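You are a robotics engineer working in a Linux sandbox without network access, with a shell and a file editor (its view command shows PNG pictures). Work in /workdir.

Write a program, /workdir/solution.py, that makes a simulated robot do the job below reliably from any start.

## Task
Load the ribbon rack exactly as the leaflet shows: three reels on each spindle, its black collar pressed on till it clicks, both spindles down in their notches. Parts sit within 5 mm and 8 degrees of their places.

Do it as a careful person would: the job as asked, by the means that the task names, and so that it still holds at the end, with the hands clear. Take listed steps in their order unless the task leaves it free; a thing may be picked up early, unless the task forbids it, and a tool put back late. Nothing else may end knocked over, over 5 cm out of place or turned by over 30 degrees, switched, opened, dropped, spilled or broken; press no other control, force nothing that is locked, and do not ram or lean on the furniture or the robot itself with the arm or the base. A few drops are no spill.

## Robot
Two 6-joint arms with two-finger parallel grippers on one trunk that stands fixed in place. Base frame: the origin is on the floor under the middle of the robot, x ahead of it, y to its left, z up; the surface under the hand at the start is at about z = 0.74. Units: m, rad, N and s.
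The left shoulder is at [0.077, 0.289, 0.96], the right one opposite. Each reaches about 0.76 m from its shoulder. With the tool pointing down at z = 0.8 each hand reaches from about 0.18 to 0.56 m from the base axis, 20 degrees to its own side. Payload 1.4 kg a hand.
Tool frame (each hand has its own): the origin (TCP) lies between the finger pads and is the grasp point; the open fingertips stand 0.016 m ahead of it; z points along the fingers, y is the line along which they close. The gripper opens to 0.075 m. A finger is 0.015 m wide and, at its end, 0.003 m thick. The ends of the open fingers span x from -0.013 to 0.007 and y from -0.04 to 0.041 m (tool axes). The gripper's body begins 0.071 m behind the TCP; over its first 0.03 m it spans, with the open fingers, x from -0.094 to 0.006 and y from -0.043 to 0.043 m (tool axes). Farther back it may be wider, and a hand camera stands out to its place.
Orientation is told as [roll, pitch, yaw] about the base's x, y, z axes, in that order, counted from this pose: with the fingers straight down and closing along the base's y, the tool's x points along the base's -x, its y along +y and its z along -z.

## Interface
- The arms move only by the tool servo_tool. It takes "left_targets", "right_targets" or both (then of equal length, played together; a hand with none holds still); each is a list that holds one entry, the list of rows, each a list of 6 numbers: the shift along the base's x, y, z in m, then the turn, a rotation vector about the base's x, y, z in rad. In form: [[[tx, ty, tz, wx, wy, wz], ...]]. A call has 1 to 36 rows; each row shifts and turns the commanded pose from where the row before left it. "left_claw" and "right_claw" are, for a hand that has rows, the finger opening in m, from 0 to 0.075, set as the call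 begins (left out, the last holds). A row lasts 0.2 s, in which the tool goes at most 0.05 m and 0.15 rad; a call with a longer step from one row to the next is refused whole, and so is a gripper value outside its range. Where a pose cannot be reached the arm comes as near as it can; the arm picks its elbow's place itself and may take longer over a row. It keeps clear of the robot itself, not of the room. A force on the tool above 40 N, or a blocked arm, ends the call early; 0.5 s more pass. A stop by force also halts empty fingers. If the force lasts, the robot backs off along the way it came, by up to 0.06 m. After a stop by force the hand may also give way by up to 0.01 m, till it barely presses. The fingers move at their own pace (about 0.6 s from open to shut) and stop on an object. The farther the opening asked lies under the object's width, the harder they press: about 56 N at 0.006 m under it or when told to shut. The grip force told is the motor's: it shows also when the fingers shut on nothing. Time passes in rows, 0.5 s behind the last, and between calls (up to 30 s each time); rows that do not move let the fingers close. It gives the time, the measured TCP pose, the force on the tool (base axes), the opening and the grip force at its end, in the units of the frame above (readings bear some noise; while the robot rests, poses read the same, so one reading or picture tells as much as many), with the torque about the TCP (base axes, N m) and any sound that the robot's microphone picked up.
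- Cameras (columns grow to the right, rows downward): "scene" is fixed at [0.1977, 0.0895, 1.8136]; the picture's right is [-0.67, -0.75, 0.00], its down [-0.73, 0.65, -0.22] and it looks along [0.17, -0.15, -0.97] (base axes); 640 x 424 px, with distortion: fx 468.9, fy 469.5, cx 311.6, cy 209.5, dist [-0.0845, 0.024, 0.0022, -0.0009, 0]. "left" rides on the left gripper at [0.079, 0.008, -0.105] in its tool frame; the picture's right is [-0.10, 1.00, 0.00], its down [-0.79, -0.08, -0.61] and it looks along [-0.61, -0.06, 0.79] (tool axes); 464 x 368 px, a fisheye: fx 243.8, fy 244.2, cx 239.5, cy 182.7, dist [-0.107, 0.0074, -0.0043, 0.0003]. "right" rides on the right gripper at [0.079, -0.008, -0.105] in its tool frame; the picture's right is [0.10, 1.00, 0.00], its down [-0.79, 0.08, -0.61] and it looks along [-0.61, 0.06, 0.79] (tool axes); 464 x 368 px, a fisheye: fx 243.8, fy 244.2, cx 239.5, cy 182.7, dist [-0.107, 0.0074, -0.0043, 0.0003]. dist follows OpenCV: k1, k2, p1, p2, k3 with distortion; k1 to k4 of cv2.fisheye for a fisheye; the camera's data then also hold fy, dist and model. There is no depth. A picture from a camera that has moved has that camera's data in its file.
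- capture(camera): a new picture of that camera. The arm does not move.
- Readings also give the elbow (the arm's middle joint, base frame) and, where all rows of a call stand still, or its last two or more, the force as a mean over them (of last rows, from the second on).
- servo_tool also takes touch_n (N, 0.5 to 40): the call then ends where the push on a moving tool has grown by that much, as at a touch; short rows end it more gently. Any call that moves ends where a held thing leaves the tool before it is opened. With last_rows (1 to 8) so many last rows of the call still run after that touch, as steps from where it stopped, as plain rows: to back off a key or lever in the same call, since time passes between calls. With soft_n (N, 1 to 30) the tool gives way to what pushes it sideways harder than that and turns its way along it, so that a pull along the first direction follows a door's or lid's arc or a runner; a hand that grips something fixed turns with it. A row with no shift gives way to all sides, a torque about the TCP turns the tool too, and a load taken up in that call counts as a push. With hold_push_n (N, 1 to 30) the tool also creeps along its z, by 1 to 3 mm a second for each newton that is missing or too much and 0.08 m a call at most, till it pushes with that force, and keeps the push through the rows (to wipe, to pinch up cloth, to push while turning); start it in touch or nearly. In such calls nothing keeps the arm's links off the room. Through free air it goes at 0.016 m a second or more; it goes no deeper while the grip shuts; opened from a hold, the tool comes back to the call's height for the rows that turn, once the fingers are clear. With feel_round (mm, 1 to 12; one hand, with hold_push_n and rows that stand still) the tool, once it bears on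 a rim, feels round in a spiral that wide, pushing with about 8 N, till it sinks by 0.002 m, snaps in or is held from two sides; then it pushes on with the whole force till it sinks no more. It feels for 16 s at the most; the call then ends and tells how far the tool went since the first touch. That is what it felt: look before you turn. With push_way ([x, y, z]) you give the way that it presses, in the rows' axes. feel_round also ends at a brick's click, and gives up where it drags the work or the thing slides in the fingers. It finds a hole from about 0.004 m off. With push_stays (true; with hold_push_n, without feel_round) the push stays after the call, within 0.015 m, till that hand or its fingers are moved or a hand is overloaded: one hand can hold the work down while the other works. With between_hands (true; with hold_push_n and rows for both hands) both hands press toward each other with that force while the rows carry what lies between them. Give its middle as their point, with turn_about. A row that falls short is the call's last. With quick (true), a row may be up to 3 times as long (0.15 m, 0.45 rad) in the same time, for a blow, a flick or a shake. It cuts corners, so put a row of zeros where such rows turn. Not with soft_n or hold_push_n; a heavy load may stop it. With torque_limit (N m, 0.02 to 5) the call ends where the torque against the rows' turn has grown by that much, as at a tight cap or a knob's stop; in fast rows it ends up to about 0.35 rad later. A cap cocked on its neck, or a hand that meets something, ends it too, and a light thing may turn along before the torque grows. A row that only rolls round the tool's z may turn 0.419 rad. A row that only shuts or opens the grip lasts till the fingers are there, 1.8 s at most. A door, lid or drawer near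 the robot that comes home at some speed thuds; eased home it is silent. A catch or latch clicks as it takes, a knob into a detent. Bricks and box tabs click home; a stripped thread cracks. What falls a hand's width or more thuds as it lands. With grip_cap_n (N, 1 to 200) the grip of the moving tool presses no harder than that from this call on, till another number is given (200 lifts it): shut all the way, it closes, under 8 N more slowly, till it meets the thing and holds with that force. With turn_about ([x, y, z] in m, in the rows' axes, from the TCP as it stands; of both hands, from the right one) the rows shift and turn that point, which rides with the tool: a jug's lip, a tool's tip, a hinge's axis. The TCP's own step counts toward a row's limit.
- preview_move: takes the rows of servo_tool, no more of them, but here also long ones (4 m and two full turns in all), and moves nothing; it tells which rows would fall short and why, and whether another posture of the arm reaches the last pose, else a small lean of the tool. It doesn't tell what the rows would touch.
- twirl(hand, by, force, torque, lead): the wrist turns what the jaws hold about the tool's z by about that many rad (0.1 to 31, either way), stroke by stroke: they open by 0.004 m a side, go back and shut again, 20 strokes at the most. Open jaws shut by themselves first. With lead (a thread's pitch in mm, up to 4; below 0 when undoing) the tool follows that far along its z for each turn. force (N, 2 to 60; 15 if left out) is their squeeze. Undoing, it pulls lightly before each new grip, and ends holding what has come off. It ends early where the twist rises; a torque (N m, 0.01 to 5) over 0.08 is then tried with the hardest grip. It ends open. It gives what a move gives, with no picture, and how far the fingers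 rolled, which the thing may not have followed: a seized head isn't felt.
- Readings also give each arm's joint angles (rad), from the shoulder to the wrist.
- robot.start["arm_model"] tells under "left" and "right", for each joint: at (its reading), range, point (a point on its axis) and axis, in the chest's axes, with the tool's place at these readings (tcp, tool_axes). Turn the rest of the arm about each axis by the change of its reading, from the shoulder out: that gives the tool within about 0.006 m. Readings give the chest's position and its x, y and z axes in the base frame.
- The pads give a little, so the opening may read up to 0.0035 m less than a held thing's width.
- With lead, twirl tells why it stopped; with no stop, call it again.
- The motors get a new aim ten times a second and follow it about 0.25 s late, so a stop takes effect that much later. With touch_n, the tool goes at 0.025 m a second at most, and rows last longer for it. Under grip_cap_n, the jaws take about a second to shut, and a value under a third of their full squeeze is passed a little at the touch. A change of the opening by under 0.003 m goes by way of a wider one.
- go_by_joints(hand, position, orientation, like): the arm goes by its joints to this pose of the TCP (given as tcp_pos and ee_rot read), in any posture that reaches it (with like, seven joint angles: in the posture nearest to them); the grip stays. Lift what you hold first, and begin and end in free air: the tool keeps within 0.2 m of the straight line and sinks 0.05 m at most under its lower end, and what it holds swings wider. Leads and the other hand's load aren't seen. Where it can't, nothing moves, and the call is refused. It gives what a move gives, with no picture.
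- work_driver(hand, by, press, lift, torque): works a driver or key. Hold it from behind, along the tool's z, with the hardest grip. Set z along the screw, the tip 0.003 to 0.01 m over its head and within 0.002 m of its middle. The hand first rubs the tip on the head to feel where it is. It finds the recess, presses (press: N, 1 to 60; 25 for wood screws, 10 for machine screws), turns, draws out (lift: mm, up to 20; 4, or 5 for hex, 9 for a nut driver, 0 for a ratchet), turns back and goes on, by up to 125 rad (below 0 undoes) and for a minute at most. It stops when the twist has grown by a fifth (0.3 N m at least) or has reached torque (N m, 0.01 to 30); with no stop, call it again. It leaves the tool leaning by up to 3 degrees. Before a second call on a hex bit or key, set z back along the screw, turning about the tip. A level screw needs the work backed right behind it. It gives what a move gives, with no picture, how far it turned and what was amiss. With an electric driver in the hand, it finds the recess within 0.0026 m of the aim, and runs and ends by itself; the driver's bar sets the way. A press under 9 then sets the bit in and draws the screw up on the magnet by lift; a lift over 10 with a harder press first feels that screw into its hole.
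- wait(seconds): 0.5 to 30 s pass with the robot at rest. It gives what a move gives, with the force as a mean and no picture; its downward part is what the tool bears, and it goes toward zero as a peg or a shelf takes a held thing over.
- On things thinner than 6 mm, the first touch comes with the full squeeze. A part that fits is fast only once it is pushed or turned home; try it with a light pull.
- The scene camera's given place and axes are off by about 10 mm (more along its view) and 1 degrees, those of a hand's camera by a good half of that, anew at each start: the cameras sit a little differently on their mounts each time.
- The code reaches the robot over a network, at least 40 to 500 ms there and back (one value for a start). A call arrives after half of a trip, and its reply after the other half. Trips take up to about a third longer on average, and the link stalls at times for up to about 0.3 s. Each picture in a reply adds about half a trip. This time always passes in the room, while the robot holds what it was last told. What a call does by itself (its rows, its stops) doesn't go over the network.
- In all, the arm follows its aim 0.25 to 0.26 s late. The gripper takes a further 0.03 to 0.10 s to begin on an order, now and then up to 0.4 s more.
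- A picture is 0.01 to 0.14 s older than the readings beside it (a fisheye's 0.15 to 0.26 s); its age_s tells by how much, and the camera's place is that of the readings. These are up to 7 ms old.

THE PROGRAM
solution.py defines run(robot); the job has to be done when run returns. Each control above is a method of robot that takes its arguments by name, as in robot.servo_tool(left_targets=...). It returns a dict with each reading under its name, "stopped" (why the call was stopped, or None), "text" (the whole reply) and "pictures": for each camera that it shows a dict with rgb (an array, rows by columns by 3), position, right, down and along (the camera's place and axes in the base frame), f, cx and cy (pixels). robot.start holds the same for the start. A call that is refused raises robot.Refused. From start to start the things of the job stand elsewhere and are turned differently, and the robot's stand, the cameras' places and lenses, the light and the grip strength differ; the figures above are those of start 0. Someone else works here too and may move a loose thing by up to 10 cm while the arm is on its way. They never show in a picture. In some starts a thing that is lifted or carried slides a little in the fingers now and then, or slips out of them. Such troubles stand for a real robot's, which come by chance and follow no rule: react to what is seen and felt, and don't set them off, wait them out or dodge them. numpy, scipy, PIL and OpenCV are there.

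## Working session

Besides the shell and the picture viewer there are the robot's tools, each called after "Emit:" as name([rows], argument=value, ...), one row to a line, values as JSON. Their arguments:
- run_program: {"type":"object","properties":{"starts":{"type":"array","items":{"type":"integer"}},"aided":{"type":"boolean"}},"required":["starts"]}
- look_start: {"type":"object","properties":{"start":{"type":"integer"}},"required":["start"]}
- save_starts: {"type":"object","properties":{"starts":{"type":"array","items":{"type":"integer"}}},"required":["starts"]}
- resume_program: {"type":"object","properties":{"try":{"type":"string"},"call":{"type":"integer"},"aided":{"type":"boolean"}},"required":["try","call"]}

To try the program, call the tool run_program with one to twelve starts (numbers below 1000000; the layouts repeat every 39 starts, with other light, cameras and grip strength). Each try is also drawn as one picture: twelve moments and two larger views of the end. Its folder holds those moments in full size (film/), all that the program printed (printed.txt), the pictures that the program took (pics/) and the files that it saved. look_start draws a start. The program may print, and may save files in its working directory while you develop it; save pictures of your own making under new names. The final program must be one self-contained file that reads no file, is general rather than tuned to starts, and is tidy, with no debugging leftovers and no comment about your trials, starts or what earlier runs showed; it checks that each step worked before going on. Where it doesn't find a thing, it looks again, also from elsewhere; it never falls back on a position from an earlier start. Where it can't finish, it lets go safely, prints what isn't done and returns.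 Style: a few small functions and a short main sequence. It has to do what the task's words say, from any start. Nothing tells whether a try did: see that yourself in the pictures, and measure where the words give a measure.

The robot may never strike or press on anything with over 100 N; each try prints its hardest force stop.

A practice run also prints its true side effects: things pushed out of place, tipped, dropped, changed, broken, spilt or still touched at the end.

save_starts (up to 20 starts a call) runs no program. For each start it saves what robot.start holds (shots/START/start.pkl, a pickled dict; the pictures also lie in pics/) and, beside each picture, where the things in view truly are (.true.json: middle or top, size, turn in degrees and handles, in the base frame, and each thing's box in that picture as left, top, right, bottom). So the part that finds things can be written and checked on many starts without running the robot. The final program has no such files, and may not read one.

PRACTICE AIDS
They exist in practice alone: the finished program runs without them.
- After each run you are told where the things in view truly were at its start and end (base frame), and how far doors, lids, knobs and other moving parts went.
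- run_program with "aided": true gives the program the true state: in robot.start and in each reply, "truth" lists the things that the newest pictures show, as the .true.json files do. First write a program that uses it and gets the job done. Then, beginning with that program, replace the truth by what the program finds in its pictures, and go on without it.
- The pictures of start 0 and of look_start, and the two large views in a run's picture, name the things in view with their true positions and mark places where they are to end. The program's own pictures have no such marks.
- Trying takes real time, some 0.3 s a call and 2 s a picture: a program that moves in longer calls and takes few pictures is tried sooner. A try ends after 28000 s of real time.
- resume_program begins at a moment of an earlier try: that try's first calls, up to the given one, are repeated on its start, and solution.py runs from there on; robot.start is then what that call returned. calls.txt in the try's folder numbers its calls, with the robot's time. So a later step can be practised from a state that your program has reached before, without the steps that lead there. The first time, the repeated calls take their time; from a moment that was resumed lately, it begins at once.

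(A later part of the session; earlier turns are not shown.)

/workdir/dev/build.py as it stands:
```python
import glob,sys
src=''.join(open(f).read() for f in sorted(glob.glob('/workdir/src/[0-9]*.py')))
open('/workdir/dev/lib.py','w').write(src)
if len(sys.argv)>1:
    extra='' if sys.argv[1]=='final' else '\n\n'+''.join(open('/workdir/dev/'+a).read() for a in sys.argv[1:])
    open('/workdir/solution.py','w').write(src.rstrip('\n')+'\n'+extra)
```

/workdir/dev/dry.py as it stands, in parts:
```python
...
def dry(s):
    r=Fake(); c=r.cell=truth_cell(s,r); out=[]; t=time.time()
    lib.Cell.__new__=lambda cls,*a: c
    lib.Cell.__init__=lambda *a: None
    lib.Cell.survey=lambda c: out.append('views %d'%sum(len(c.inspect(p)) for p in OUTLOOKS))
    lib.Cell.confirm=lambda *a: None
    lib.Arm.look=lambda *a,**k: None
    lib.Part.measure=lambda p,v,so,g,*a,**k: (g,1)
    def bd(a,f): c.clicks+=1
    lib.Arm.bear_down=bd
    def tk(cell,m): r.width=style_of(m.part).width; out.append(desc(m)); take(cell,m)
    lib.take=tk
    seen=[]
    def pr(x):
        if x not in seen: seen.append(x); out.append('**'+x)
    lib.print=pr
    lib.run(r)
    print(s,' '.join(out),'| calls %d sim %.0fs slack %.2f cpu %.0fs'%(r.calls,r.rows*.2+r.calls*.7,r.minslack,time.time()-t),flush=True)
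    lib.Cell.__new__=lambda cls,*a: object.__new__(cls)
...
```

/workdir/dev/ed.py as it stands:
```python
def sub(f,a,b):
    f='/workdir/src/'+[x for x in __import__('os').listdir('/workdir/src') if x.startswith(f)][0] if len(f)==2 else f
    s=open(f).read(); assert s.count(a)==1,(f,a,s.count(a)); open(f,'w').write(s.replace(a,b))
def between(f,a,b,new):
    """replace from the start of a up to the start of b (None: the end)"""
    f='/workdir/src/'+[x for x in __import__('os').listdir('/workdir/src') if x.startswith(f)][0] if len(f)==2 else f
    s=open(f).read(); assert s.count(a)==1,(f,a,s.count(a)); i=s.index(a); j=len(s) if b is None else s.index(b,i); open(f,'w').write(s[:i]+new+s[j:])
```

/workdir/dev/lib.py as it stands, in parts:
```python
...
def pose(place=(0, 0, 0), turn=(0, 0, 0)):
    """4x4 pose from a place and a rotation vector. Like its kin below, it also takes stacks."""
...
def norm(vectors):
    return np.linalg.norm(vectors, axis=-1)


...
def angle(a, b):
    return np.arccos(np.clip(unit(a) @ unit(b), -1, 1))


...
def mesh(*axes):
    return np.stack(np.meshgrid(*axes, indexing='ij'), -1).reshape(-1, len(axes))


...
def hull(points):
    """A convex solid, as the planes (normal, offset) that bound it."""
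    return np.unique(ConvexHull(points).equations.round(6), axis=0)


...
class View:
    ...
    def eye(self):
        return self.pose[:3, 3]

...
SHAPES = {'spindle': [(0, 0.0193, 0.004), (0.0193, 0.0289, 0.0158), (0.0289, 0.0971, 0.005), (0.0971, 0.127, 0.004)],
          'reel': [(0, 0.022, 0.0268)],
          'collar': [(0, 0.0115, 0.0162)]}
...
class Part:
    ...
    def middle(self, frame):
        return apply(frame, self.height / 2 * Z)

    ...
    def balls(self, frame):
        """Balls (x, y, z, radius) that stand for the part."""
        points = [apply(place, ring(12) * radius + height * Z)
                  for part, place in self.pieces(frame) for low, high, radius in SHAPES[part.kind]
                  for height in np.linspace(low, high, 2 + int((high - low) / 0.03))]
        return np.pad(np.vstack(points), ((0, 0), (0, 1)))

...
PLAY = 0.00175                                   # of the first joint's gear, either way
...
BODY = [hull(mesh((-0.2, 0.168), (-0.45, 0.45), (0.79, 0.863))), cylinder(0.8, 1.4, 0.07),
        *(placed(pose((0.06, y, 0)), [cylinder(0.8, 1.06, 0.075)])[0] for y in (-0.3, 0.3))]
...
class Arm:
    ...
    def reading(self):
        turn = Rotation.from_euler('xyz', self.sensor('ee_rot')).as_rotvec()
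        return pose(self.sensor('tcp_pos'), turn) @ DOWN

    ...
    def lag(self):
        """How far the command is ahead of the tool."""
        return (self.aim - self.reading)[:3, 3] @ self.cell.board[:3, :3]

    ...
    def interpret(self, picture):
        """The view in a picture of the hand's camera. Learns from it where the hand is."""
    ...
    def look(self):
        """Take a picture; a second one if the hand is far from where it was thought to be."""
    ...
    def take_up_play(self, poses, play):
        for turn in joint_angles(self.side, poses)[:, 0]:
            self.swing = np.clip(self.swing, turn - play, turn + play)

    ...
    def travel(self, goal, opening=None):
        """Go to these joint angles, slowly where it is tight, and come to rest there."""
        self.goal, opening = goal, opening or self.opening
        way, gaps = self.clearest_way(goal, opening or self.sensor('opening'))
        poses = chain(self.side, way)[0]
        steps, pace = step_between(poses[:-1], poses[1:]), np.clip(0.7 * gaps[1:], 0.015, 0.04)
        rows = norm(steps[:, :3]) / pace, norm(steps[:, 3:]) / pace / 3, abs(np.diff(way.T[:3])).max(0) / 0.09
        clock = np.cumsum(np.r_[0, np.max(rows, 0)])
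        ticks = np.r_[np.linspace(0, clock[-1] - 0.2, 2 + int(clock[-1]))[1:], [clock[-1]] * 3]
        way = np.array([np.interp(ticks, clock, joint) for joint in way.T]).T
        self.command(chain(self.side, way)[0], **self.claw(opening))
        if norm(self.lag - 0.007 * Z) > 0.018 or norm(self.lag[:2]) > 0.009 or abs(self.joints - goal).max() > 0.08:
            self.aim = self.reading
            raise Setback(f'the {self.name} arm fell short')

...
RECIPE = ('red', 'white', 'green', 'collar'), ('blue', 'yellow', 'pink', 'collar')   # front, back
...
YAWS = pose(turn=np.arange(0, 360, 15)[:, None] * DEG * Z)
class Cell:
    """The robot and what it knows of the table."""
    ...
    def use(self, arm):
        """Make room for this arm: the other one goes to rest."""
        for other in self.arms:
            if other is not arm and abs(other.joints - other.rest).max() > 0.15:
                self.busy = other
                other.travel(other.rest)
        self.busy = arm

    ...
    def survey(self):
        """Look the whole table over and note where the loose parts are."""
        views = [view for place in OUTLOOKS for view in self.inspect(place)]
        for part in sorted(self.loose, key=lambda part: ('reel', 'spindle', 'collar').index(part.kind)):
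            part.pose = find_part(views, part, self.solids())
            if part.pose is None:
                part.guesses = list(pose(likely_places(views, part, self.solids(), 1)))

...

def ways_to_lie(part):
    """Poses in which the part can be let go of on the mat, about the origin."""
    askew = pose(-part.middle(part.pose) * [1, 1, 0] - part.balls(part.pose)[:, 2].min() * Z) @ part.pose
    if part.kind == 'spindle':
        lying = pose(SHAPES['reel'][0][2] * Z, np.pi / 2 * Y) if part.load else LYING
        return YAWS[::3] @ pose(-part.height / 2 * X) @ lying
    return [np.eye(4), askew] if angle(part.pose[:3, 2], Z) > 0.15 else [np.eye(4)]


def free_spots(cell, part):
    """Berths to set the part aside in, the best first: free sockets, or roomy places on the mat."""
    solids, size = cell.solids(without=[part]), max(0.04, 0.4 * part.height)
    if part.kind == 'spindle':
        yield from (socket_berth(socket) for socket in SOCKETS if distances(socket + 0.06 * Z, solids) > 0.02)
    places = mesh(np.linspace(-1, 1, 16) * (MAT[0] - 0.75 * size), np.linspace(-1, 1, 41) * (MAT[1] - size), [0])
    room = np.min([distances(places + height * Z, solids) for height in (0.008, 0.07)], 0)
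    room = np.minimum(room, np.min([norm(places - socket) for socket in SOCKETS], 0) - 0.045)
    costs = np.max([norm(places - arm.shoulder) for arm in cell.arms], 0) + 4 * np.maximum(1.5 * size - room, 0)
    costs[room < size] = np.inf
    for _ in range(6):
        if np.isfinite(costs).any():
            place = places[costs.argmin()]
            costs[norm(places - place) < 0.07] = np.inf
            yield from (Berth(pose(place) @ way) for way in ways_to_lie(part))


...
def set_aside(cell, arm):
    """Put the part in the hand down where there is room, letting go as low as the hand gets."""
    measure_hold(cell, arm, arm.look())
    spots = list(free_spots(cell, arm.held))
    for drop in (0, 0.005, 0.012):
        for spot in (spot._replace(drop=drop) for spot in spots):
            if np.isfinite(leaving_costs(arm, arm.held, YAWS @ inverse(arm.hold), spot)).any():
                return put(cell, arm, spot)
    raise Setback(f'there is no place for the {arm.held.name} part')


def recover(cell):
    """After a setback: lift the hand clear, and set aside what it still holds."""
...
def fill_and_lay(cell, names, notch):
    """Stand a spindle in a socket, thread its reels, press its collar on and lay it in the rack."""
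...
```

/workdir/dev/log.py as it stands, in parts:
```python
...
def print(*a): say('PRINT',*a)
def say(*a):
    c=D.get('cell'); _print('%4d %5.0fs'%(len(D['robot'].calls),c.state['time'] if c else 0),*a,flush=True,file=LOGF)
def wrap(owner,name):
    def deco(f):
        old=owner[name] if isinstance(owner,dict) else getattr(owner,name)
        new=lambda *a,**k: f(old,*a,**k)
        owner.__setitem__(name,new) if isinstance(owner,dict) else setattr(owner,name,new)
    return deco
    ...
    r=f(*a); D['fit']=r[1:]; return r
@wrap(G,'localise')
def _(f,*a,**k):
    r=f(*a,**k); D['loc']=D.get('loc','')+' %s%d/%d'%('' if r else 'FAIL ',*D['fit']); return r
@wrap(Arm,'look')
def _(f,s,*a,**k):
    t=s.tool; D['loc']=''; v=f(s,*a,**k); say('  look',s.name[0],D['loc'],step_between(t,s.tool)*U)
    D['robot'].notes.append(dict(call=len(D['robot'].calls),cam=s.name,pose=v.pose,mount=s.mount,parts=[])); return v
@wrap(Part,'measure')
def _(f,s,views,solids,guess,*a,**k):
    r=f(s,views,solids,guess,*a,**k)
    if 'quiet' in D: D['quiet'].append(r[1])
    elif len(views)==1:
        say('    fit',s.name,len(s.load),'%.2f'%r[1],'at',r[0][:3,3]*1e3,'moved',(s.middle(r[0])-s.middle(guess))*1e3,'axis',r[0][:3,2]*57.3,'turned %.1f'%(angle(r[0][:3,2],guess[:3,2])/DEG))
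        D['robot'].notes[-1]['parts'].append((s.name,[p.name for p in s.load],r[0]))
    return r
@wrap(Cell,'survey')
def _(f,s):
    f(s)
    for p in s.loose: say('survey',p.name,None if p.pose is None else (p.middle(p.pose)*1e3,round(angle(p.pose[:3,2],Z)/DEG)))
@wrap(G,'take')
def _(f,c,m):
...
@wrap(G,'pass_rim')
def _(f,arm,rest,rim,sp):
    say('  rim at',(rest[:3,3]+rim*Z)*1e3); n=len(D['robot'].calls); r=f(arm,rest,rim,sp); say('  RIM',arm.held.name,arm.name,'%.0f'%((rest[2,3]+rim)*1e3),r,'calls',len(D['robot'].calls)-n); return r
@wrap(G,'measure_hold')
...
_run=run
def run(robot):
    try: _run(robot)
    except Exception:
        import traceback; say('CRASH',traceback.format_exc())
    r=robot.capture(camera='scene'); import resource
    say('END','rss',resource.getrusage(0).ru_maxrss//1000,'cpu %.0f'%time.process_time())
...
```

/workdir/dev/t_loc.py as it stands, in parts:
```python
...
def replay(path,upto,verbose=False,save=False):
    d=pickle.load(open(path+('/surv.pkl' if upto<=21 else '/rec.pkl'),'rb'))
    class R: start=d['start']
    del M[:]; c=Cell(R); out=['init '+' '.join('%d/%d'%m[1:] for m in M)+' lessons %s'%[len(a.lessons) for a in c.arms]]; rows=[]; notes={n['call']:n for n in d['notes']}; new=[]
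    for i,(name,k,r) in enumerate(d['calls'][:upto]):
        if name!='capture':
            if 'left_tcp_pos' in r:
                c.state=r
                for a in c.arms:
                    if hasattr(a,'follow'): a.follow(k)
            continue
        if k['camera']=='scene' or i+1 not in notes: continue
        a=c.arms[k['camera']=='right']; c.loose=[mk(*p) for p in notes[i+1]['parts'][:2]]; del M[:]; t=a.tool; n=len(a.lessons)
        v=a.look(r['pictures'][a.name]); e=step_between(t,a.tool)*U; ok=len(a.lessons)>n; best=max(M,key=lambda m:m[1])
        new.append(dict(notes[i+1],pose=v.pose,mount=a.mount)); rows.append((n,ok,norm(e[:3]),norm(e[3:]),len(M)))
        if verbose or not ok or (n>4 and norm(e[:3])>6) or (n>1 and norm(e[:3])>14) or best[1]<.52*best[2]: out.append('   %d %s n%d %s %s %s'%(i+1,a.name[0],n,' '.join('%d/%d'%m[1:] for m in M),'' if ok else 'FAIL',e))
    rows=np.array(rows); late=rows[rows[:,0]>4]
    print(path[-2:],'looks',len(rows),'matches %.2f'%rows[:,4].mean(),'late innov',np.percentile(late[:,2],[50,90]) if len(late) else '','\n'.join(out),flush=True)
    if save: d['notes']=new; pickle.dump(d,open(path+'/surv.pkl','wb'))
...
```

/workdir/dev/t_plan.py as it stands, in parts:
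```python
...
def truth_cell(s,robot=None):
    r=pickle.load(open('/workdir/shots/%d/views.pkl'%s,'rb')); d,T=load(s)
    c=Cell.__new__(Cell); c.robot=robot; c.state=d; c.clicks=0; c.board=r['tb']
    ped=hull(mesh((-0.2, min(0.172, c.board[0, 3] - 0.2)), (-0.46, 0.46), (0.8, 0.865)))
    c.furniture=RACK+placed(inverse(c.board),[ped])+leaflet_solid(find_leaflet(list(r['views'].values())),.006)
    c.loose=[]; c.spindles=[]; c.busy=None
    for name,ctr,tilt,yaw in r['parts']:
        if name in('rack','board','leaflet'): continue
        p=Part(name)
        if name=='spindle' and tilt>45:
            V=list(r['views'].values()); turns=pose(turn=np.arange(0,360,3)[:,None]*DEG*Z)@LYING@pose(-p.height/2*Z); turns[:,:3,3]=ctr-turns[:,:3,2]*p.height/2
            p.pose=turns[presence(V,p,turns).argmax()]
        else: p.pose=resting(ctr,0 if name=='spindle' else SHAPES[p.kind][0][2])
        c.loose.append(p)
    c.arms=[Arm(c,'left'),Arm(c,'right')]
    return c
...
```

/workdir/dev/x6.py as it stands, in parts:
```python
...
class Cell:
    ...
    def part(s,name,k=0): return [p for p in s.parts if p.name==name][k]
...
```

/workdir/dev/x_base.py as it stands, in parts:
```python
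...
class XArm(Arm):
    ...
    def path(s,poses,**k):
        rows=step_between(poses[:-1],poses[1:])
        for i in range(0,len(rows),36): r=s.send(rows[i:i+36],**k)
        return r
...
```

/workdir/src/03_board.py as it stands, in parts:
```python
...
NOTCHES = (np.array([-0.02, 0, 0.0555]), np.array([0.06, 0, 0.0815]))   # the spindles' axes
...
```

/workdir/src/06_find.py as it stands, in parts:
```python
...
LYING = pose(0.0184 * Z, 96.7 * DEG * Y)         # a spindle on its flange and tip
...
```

```bash
cd /workdir; python3 - <<'E'
import sys; sys.path.insert(0,'dev')
from ed import *
sub('07',"if norm(self.lag - 0.007 * Z) > 0.018 or norm(self.lag[:2]) > 0.009 or abs(self.joints - goal).max() > 0.08:","if (abs(self.lag - 0.007 * Z) > (0.008, 0.008, 0.016)).any() or abs(self.joints - goal).max() > 0.08:")
between('09','def ways_to_lie','def free_spots','''def ways_to_lie(part, in_hand):
    """Poses in which the part can be let go of on the mat, about the origin; at a pinch, as it is."""
    as_it_is = pose(-part.middle(part.pose) * [1, 1, 0] - part.balls(part.pose)[:, 2].min() * Z) @ part.pose
    if part.kind == 'spindle':
        lying = pose(SHAPES['reel'][0][2] * Z, np.pi / 2 * Y) if part.load else LYING
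        return [*YAWS[::3] @ pose(-part.height / 2 * X) @ lying] + [as_it_is] * in_hand
    return [np.eye(4)] + [as_it_is] * bool(angle(part.pose[:3, 2], Z) > 0.15)


''')
sub('09','def free_spots(cell, part):','def free_spots(cell, part, in_hand=False):')
sub('09','for way in ways_to_lie(part))','for way in ways_to_lie(part, in_hand))')
sub('10','''list(free_spots(cell, arm.held))
    for drop in (0, 0.005, 0.012):''','''list(free_spots(cell, arm.held, in_hand=True))
    for drop in (0, 0.005, 0.012, 0.025):''')
between('10','def run(robot)',None,'''def withdraw(cell):
    """Empty the hands, on the mat if they hold something, and take them away."""
    for _ in range(3):
        try:
            if cell.busy:
                recover(cell)
            return cell.use(None)
        except (Setback, cell.robot.Refused) as trouble:
            print(f'Setback: {trouble}.')


def run(robot):
    cell, undone = Cell(robot), ['front', 'back']
    try:
        cell.survey()
        for names, notch in zip(RECIPE, NOTCHES):
            fill_and_lay(cell, names, notch)
            undone.pop(0)
    except (Setback, robot.Refused) as trouble:
        print(f'Giving up: {trouble}. Spindles not done: {undone}.')
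    withdraw(cell)
''')
sub('/workdir/dev/t_plan.py','''    ped=hull(mesh((-0.2, min(0.172, c.board[0, 3] - 0.2)), (-0.46, 0.46), (0.8, 0.865)))
''','''    ped=BODY[0]
''')
sub('/workdir/dev/dry.py',"    lib.Cell.confirm=lambda *a: None\n","    lib.Cell.confirm=lambda *a: None\n    lib.locate=lambda v,p,g,*a: (g,1)\n")
sub('/workdir/dev/t_loc.py',"                    if hasattr(a,'follow'): a.follow(k)","                    a.take_up_play(a.reading[None],PLAY)")
sub('/workdir/dev/t_loc.py',"a.look(r[","a.interpret(r[")
sub('/workdir/dev/log.py',"@wrap(Arm,'look')","@wrap(Arm,'interpret')")
sub('/workdir/dev/log.py','''@wrap(G,'localise')
def _(f,*a,**k):
    r=f(*a,**k); D['loc']=D.get('loc','')+' %s%d/%d'%('' if r else 'FAIL ',*D['fit']); return r
''','''@wrap(G,'localise')
def _(f,*a,**k):
    r=f(*a,**k); D['loc']=D.get('loc','')+('' if r else ' FAIL'); return r
@wrap(G,'match_board')
def _(f,*a,**k):
    r=f(*a,**k); D['loc']=D.get('loc','')+' %d/%d'%r[1:]; return r
@wrap(G,'locate')
def _(f,views,s,guess,*a,**k):
    D['quiet']=[]; r=f(views,s,guess,*a,**k); q=D.pop('quiet')
    if 'finding' not in D:
        say('    loc',s.name,len(s.load),'%.2f'%r[1],np.array(q)*100,'at',r[0][:3,3]*1e3,'moved',(s.middle(r[0])-s.middle(guess))*1e3,'axis',r[0][:3,2]*57.3)
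        D['robot'].notes[-1]['parts'].append((s.name,[p.name for p in s.load],r[0]))
    return r
@wrap(G,'best_match')
def _(f,views,s,*a,**k):
    D['finding']=1; r=f(views,s,*a,**k); D.pop('finding')
    if 'surveyed' in D: say('    match',s.name,len(views),None if r is None else (r[:3,3]*1e3,r[:3,2]*57.3))
    return r
''')
sub('/workdir/dev/log.py',"    elif len(views)==1:","    elif len(views)==1 and 'finding' not in D:")
sub('/workdir/dev/log.py',"    f(s)\n    for p in s.loose","    f(s); D['surveyed']=1\n    for p in s.loose")
sub('/workdir/dev/log.py',"def _(f,arm,rest,rim,sp):","def _(f,arm,rest,rim):")
sub('/workdir/dev/log.py',"r=f(arm,rest,rim,sp)","r=f(arm,rest,rim)")
E
python3 dev/build.py; (python3 dev/dry.py "range(0,39,2)" > /tmp/d0.txt 2>&1 & python3 dev/dry.py "range(1,39,2)" > /tmp/d1.txt 2>&1 &) ; sleep 420; cat /tmp/d0.txt /tmp/d1.txt
```

```text
0 views 8 col:r2.3/20 spi:r0.4/20 red:r0.1/10 whi:r0.1/10 gre:l1.7/10 gre:r0.1/10 col:r0.2/10 spi:r1.0/-40 spi:r0.0/10 blu:r0.2/10 yel:l1.8/10 yel:r0.2/10 pin:r2.9/40 pin:r0.2/10 col:r0.2/10 spi:r0.7/-50 | calls 241 sim 450s slack 0.08 cpu 31s
2 views 8 col:r1.9/20 spi:r0.0/10 red:r0.1/10 whi:l0.2/20 gre:l0.2/20 col:r0.1/20 spi:r1.0/-40 spi:l0.1/20 blu:r0.0/10 yel:l1.1/20 pin:l11.9/30 pin:r0.0/10 col:l0.4/20 spi:r0.7/-40 | calls 221 sim 421s slack 0.05 cpu 27s
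4 views 8 spi:r0.1/10 red:r0.2/10 whi:l0.7/20 gre:r0.1/20 col:l1.6/20 spi:r1.0/-40 spi:r0.0/10 blu:r0.1/10 yel:l2.2/20 pin:r0.0/10 col:l0.5/20 spi:r0.7/-40 | calls 196 sim 371s slack 0.06 cpu 24s
6 views 8 spi:r0.0/10 red:r0.4/20 whi:r0.1/10 gre:l2.8/-10 gre:r0.9/10 col:r0.7/-10 spi:r1.0/-40 spi:l0.5/30 blu:r4.4/-20 blu:r0.9/10 yel:r0.8/10 pin:r0.0/10 col:r3.8/40 col:r0.1/10 spi:r0.6/-50 | calls 228 sim 445s slack 0.05 cpu 34s
8 views 8 spi:r0.0/10 red:r0.1/10 whi:l1.4/-10 gre:l0.1/20 col:r0.2/0 spi:r1.0/-40 spi:l0.2/20 blu:r3.5/-10 yel:l26.2/-30 yel:l10.9/-10 pin:r0.0/10 col:r1.2/20 spi:r0.7/-50 | calls 208 sim 402s slack 0.05 cpu 43s
10 views 8 spi:r0.0/10 red:r0.1/10 whi:l0.2/20 gre:l0.3/20 col:r0.0/10 spi:r1.0/-40 spi:l0.3/20 blu:r0.4/0 yel:l1.1/20 pin:r0.0/10 col:r6.1/-50 col:r0.4/0 spi:r0.7/-40 | calls 206 sim 388s slack 0.06 cpu 41s
12 views 8 col:l2.7/10 spi:r0.0/10 red:r0.0/10 whi:l0.3/20 gre:l0.2/20 col:r0.1/10 spi:r1.0/-40 spi:r0.0/10 blu:r0.1/10 yel:l0.2/20 pin:r0.2/10 col:l0.6/20 spi:r0.7/-40 | calls 208 sim 400s slack 0.07 cpu 28s
14 views 8 spi:l0.1/10 red:r0.1/20 whi:l0.1/10 gre:l3.7/-10 col:r1.6/10 spi:l1.7/60 spi:r0.0/10 blu:r0.1/10 yel:l0.0/10 pin:r0.1/10 col:r5.9/-40 col:l0.1/10 spi:r0.7/-50 | calls 209 sim 404s slack 0.05 cpu 50s
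16 views 8 spi:r0.0/10 red:r0.1/10 whi:r2.3/20 gre:l1.8/10 gre:r0.1/10 col:r0.0/10 spi:r1.0/-40 spi:l2.6/30 spi:r0.4/30 blu:r0.1/10 yel:l1.9/20 yel:r0.2/10 pin:r0.0/10 col:r0.3/20 spi:r0.7/-50 | calls 233 sim 431s slack 0.08 cpu 27s
18 views 8 spi:l0.0/10 **Setback: no hand gets the red part to its place. **Giving up: too many setbacks. Spindles not done: ['front', 'back']. | calls 27 sim 71s slack 0.12 cpu 10s
22 views 8 spi:r0.1/20 red:r0.1/20 whi:l2.6/30 whi:r0.1/20 gre:l1.8/10 gre:r0.1/20 col:r0.1/20 spi:r1.0/-40 spi:l0.4/30 blu:r0.1/20 yel:l1.7/10 yel:r0.1/20 pin:r3.0/40 pin:r0.1/20 col:l1.9/10 col:r0.2/20 spi:r1.3/-40 | calls 261 sim 491s slack 0.07 cpu 29s
24 views 8 spi:r0.0/10 red:r0.1/10 whi:l0.2/20 gre:r3.5/-10 col:r1.5/-10 spi:r1.0/-40 spi:r0.0/10 blu:r3.4/-20 blu:r0.1/0 yel:l0.3/20 pin:r0.0/10 col:l3.0/-10 spi:r0.7/-50 | calls 207 sim 390s slack 0.05 cpu 31s
26 views 8 spi:r0.0/10 red:r0.0/10 whi:l0.1/10 gre:l0.0/10 col:r1.8/10 spi:r1.3/-60 spi:r0.0/10 blu:r0.0/10 yel:l0.0/10 pin:r2.8/-30 pin:l0.1/10 col:l0.1/10 spi:r0.7/-50 | calls 206 sim 384s slack 0.09 cpu 28s
1 views 8 col:r4.6/10 spi:r0.1/20 red:r3.3/-30 red:r0.5/-10 whi:l4.3/-10 whi:r2.3/-10 gre:r3.5/-10 col:r0.5/20 spi:r1.0/-40 spi:r0.5/30 blu:r0.0/10 yel:r3.6/-10 pin:r0.0/10 col:l4.4/20 col:r0.6/10 spi:r0.7/-50 | calls 242 sim 464s slack 0.05 cpu 57s
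3 views 8 spi:r0.0/10 red:r0.2/10 whi:l1.6/20 gre:l0.9/20 col:r0.2/0 spi:r0.9/-40 spi:r0.0/10 blu:r9.1/10 yel:l0.7/20 pin:r0.2/0 col:r0.2/20 spi:r0.7/-40 | calls 192 sim 367s slack 0.06 cpu 30s
5 views 8 **Setback: no hand gets the spindle part to its place. **Giving up: too many setbacks. Spindles not done: ['front', 'back']. | calls 11 sim 30s slack 0.14 cpu 37s
7 views 8 spi:r0.0/10 red:r0.1/10 whi:r0.8/20 gre:l3.3/-20 gre:r0.7/10 col:r0.0/10 spi:r1.0/-40 spi:r0.0/10 blu:r0.1/10 yel:l2.5/0 yel:r0.6/0 pin:r0.0/10 col:l1.8/10 col:r0.1/10 spi:r0.7/-50 | calls 234 sim 452s slack 0.05 cpu 31s
9 views 8 blu:r3.0/0 spi:r0.9/30 red:r0.1/10 whi:l1.8/20 whi:r0.1/20 gre:l1.7/10 gre:r0.1/20 col:r0.1/20 spi:r1.0/-40 spi:l2.8/40 blu:r0.6/0 yel:l2.4/0 yel:r0.6/0 pin:r0.0/10 col:l1.8/10 col:r0.1/10 spi:r0.7/-40 | calls 263 sim 522s slack 0.13 cpu 35s
11 views 8 spi:l0.2/20 red:r0.4/0 whi:l0.2/20 gre:l0.2/20 col:r0.7/10 spi:r1.0/-40 spi:l0.1/20 blu:r1.7/-10 yel:l0.2/20 pin:r3.6/-10 col:r0.0/10 spi:r0.7/-50 | calls 198 sim 395s slack 0.05 cpu 29s
13 views 8 spi:r0.0/10 red:r0.1/10 whi:r0.1/10 gre:r0.6/0 col:r0.0/10 spi:r1.0/-50 spi:r0.0/10 blu:r0.9/0 yel:r3.7/40 yel:r0.0/10 pin:r0.0/10 col:r0.3/20 spi:r0.7/-50 | calls 203 sim 370s slack 0.05 cpu 23s
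15 views 8 spi:r0.0/10 red:r0.0/10 whi:l4.0/-10 gre:l0.2/20 col:r0.1/10 spi:r1.0/-40 spi:l0.2/20 blu:r3.5/-10 yel:l0.1/20 pin:r0.0/10 col:r4.4/-30 col:r0.2/10 spi:r0.7/-50 | calls 207 sim 398s slack 0.05 cpu 44s
17 views 8 red:r2.8/10 spi:r0.0/10 red:r0.1/10 whi:r0.2/10 gre:l0.3/20 col:r2.6/30 col:r0.1/10 spi:r1.0/-40 spi:l0.1/20 blu:r0.0/10 yel:l0.1/20 pin:r0.0/10 col:l0.1/20 spi:r0.7/-50 | calls 220 sim 412s slack 0.05 cpu 27s
19 views 8 spi:r0.0/10 red:r0.0/10 whi:l4.1/30 whi:r0.1/10 gre:l2.8/0 gre:r0.5/0 col:r3.0/40 col:r0.1/10 spi:r1.0/-40 spi:r0.0/10 blu:r0.2/10 yel:l4.3/20 yel:r1.4/10 pin:r0.1/10 col:l1.9/0 col:r0.1/10 spi:r0.7/-50 | calls 257 sim 485s slack 0.12 cpu 32s
21 views 8 spi:r0.4/30 red:r0.0/10 whi:l1.8/10 whi:r0.2/10 gre:l1.9/10 gre:r0.2/10 col:r1.2/-10 spi:r1.0/-40 spi:l0.4/30 blu:r0.0/10 yel:l2.1/0 yel:r0.3/20 pin:r0.7/20 col:l2.3/20 col:r0.1/10 spi:r0.7/-40 | calls 248 sim 478s slack 0.13 cpu 28s
```

```bash
sleep 200; cd /workdir; tail -n +14 /tmp/d0.txt; tail -n +12 /tmp/d1.txt; pgrep -f dry.py
```

```text
28 views 8 spi:r0.0/10 red:r0.1/10 whi:l0.2/20 gre:l0.3/20 col:r0.4/10 spi:r1.0/-40 spi:r0.1/20 blu:r0.1/10 yel:l0.1/20 pin:r3.1/40 pin:r0.1/20 col:r0.2/10 spi:r0.7/-40 | calls 206 sim 384s slack 0.10 cpu 25s
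30 views 8 spi:r0.0/10 red:r0.0/10 whi:l3.8/-10 gre:l0.2/10 col:l0.3/20 spi:r1.0/-40 spi:l0.0/10 blu:r0.1/10 yel:l0.0/10 pin:r0.2/10 col:l4.7/-30 col:r1.4/10 spi:r0.6/-50 | calls 209 sim 402s slack 0.05 cpu 42s
32 views 8 spi:r0.0/10 red:r3.3/-30 red:r0.6/-10 whi:l0.9/20 gre:l0.9/20 col:r0.7/-10 spi:r0.9/-40 spi:r0.0/10 blu:r0.1/20 yel:l0.7/20 pin:r0.0/10 col:l4.3/-20 col:r0.6/20 spi:r0.6/-40 | calls 219 sim 418s slack 0.05 cpu 48s
34 views 8 spi:r0.0/10 red:r0.3/10 whi:l0.2/20 gre:l0.3/20 col:r3.7/-50 col:r0.4/0 spi:r1.0/-40 spi:l0.4/20 blu:r0.8/10 yel:l0.1/20 pin:r0.1/10 col:l0.5/20 spi:r0.7/-40 | calls 209 sim 403s slack 0.05 cpu 38s
36 views 8 spi:l0.4/30 red:r0.1/10 whi:l5.3/50 whi:r0.0/10 gre:l1.9/10 gre:r0.2/10 col:r0.0/10 spi:r1.0/-40 spi:l0.6/30 blu:r0.0/10 yel:l2.2/20 yel:r0.3/20 pin:r2.8/30 pin:r0.3/20 col:l1.8/10 col:r0.1/10 spi:r0.7/-40 | calls 262 sim 508s slack 0.09 cpu 36s
38 views 8 spi:r0.4/30 red:r3.8/40 red:r0.7/10 whi:r0.0/10 gre:l1.8/10 gre:r0.2/10 col:r0.8/-10 spi:r1.0/-40 spi:l5.8/130 spi:r1.6/-50 blu:r0.1/10 yel:l2.0/10 yel:r0.2/10 pin:r0.0/10 col:r0.0/10 spi:r0.7/-50 | calls 244 sim 458s slack 0.07 cpu 45s
25 views 8 spi:r0.0/10 red:r0.1/10 spi:l3.9/10 whi:r2.3/20 gre:l2.6/10 gre:r1.0/20 col:r3.9/40 col:r1.0/20 spi:r1.0/-40 spi:r0.0/10 blu:r0.1/10 yel:r0.7/10 **Setback: no hand gets the pink part to its place. **Giving up: too many setbacks. Spindles not done: ['back']. | calls 186 sim 357s slack 0.06 cpu 123s
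27 views 8 spi:l0.4/30 red:r0.1/10 whi:l2.7/0 whi:r0.5/0 gre:l2.7/0 gre:r0.5/0 col:r0.1/10 spi:r1.0/-40 spi:r0.2/20 blu:r0.0/10 yel:r1.0/20 pin:r1.0/20 col:r0.1/10 spi:r0.7/-50 | calls 220 sim 413s slack 0.13 cpu 33s
29 views 8 spi:r0.1/20 red:r2.4/-10 whi:l0.2/20 gre:r3.6/-10 col:r0.6/-10 spi:r1.0/-40 spi:l0.3/20 blu:r0.0/10 yel:l0.1/20 pin:r0.7/20 col:l2.7/-10 spi:r0.7/-50 | calls 197 sim 390s slack 0.05 cpu 30s
31 views 8 spi:r0.1/0 red:r0.1/10 whi:l3.5/-20 whi:r0.0/10 gre:r0.9/0 col:r1.2/-10 spi:r1.0/-40 spi:r0.4/30 blu:r0.1/0 yel:l2.6/-10 yel:r0.8/0 pin:r0.1/10 col:r4.4/-20 col:r0.1/10 spi:r0.7/-60 | calls 229 sim 436s slack 0.05 cpu 34s
33 views 8 spi:r0.1/20 red:r2.4/20 whi:r0.7/20 gre:l1.9/20 gre:r0.2/10 col:r1.5/-10 spi:r1.0/-40 spi:r0.1/20 blu:r0.1/0 yel:l1.6/10 yel:r0.0/10 pin:r0.9/10 col:l3.9/-50 col:r0.4/20 spi:r0.7/-40 | calls 233 sim 451s slack 0.05 cpu 42s
35 views 8 spi:r0.4/20 red:r0.1/10 whi:r0.0/10 gre:r0.5/20 col:r0.3/0 spi:r1.0/-40 spi:r0.6/30 blu:r0.1/10 yel:l3.5/20 yel:r0.9/20 pin:r0.0/10 col:l3.2/20 col:r0.1/10 spi:r0.7/-40 | calls 217 sim 416s slack 0.06 cpu 22s
7055
```

```bash
cd /workdir; cat dev/fake.py; tail -n 1 /tmp/d1.txt; python3 dev/t_loc.py "018*66,017*5[0-3]" 21 s
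```

```text
"""offline: replay recorded calls then stop at the first live call"""
import pickle,sys,glob,json,importlib.util,os
run,n=int(sys.argv[1]),int(sys.argv[2]) if len(sys.argv)>2 else 10**6
d=glob.glob('/workdir/runs/%03d_*'%run)[0]
R=pickle.load(open(d+'/rec.pkl','rb'))
class Stop(BaseException): pass
class Fake:
    Refused=RuntimeError
    def __init__(s): s.start=R['start']; s.k=0
    def __getattr__(s,name):
        def call(**k):
            if s.k>=min(n,len(R['calls'])): print('END OF RECORD at',s.k,name); raise Stop
            c=R['calls'][s.k]; s.k+=1
            if c[0]!=name: print('DIVERGED at',s.k,name,c[0]); raise Stop
            return c[2]
        return call
os.makedirs('/tmp/fake',exist_ok=True); os.chdir('/tmp/fake')
spec=importlib.util.spec_from_file_location('solution','/workdir/solution.py'); m=importlib.util.module_from_spec(spec); spec.loader.exec_module(m)
try: m.run(Fake())
except Stop: pass
35 views 8 spi:r0.4/20 red:r0.1/10 whi:r0.0/10 gre:r0.5/20 col:r0.3/0 spi:r1.0/-40 spi:r0.6/30 blu:r0.1/10 yel:l3.5/20 yel:r0.9/20 pin:r0.0/10 col:l3.2/20 col:r0.1/10 spi:r0.7/-40 | calls 217 sim 416s slack 0.06 cpu 22s
50 looks 8 matches 1.00 late innov  init 500/686 499/665 592/747 lessons [1, 1]
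51 looks 8 matches 1.25 late innov  init 530/850 151/582 356/544 576/737 lessons [1, 1]
52 looks 8 matches 1.25 late innov  init 205/731 499/718 506/724 522/767 lessons [1, 1]
53 looks 8 matches 1.00 late innov [4.1 4.2] init 194/992 245/1019 706/1007 314/461 571/737 lessons [1, 1]
66 looks 9 matches 1.56 late innov [7.8 7.8] init 145/773 510/780 284/553 313/552 616/746 lessons [1, 1]
   12 r n1 326/685 310/683 309/685  [ 2.3 -4.5 -1.8  0.2 -1.3 -0. ]
   20 r n5 323/613 327/611 325/611  [ 4.3  1.2 -6.4  0.8 -0.4  0.2]
```

```bash
cd /workdir; python3 dev/t_surv.py "018*66"; sed -i "s/run,n=int(sys.argv\[1\]),/run,n=sys.argv[1],/; s#'/workdir/runs/%03d_\*'%run#'/workdir/runs/'+run#" dev/fake.py; python3 dev/build.py log.py; python3 dev/fake.py "018*60" 19; cut -c1-220 /tmp/fake/log.txt | tail -12; tail -n 1 /tmp/d1.txt
```

```text
66 8 10s weakest 0.35 p0.29 s0.65 yellow | false 0.08 p0.15 s0.20 spindle red 6mm 1deg pink None 
      [v3 p0.33 s0.45 e1] [(array([ 173., -348.,    7.]), 11)]

END OF RECORD at 19 servo_tool
  18    31s survey white (array([-85.1, 345.5,   9.4]), 20)
  18    31s survey green (array([-143.1,  237.5,   11.2]), 0)
  18    31s survey collar (array([ 95.6, 119.8,   5.4]), 0)
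  18    31s survey spindle (array([-14.7, 182.6,  63.7]), 0)
  18    31s survey blue (array([ -28.4, -303.7,   11.5]), 0)
  18    31s survey yellow (array([ 38.7, 305.2,  11.1]), 0)
  18    31s survey pink (array([ 147.7, -179.2,   11.1]), 0)
  18    31s survey collar (array([-157.3, -232.7,    3. ]), 26)
  18    31s TAKE spindle by right cost 0.5 lean 30 from [126.9 -92.3   0.3] to [   0.  -135.     1.5]
  19    41s PRINT Setback: the right arm fell short.
  19    41s RECOVER 1
  19    41s TAKE spindle by right cost 0.5 lean 30 from [126.9 -92.3   0.3] to [   0.  -135.     1.5]
37 views 8 spi:r0.0/10 red:r0.1/10 whi:r0.4/20 gre:l0.2/20 col:r0.0/10 spi:r1.0/-40 spi:l3.3/-50 blu:r0.1/20 yel:l0.3/20 pin:r0.1/10 col:l0.6/20 spi:r0.7/-40 | calls 196 sim 374s slack 0.07 cpu 57s
```

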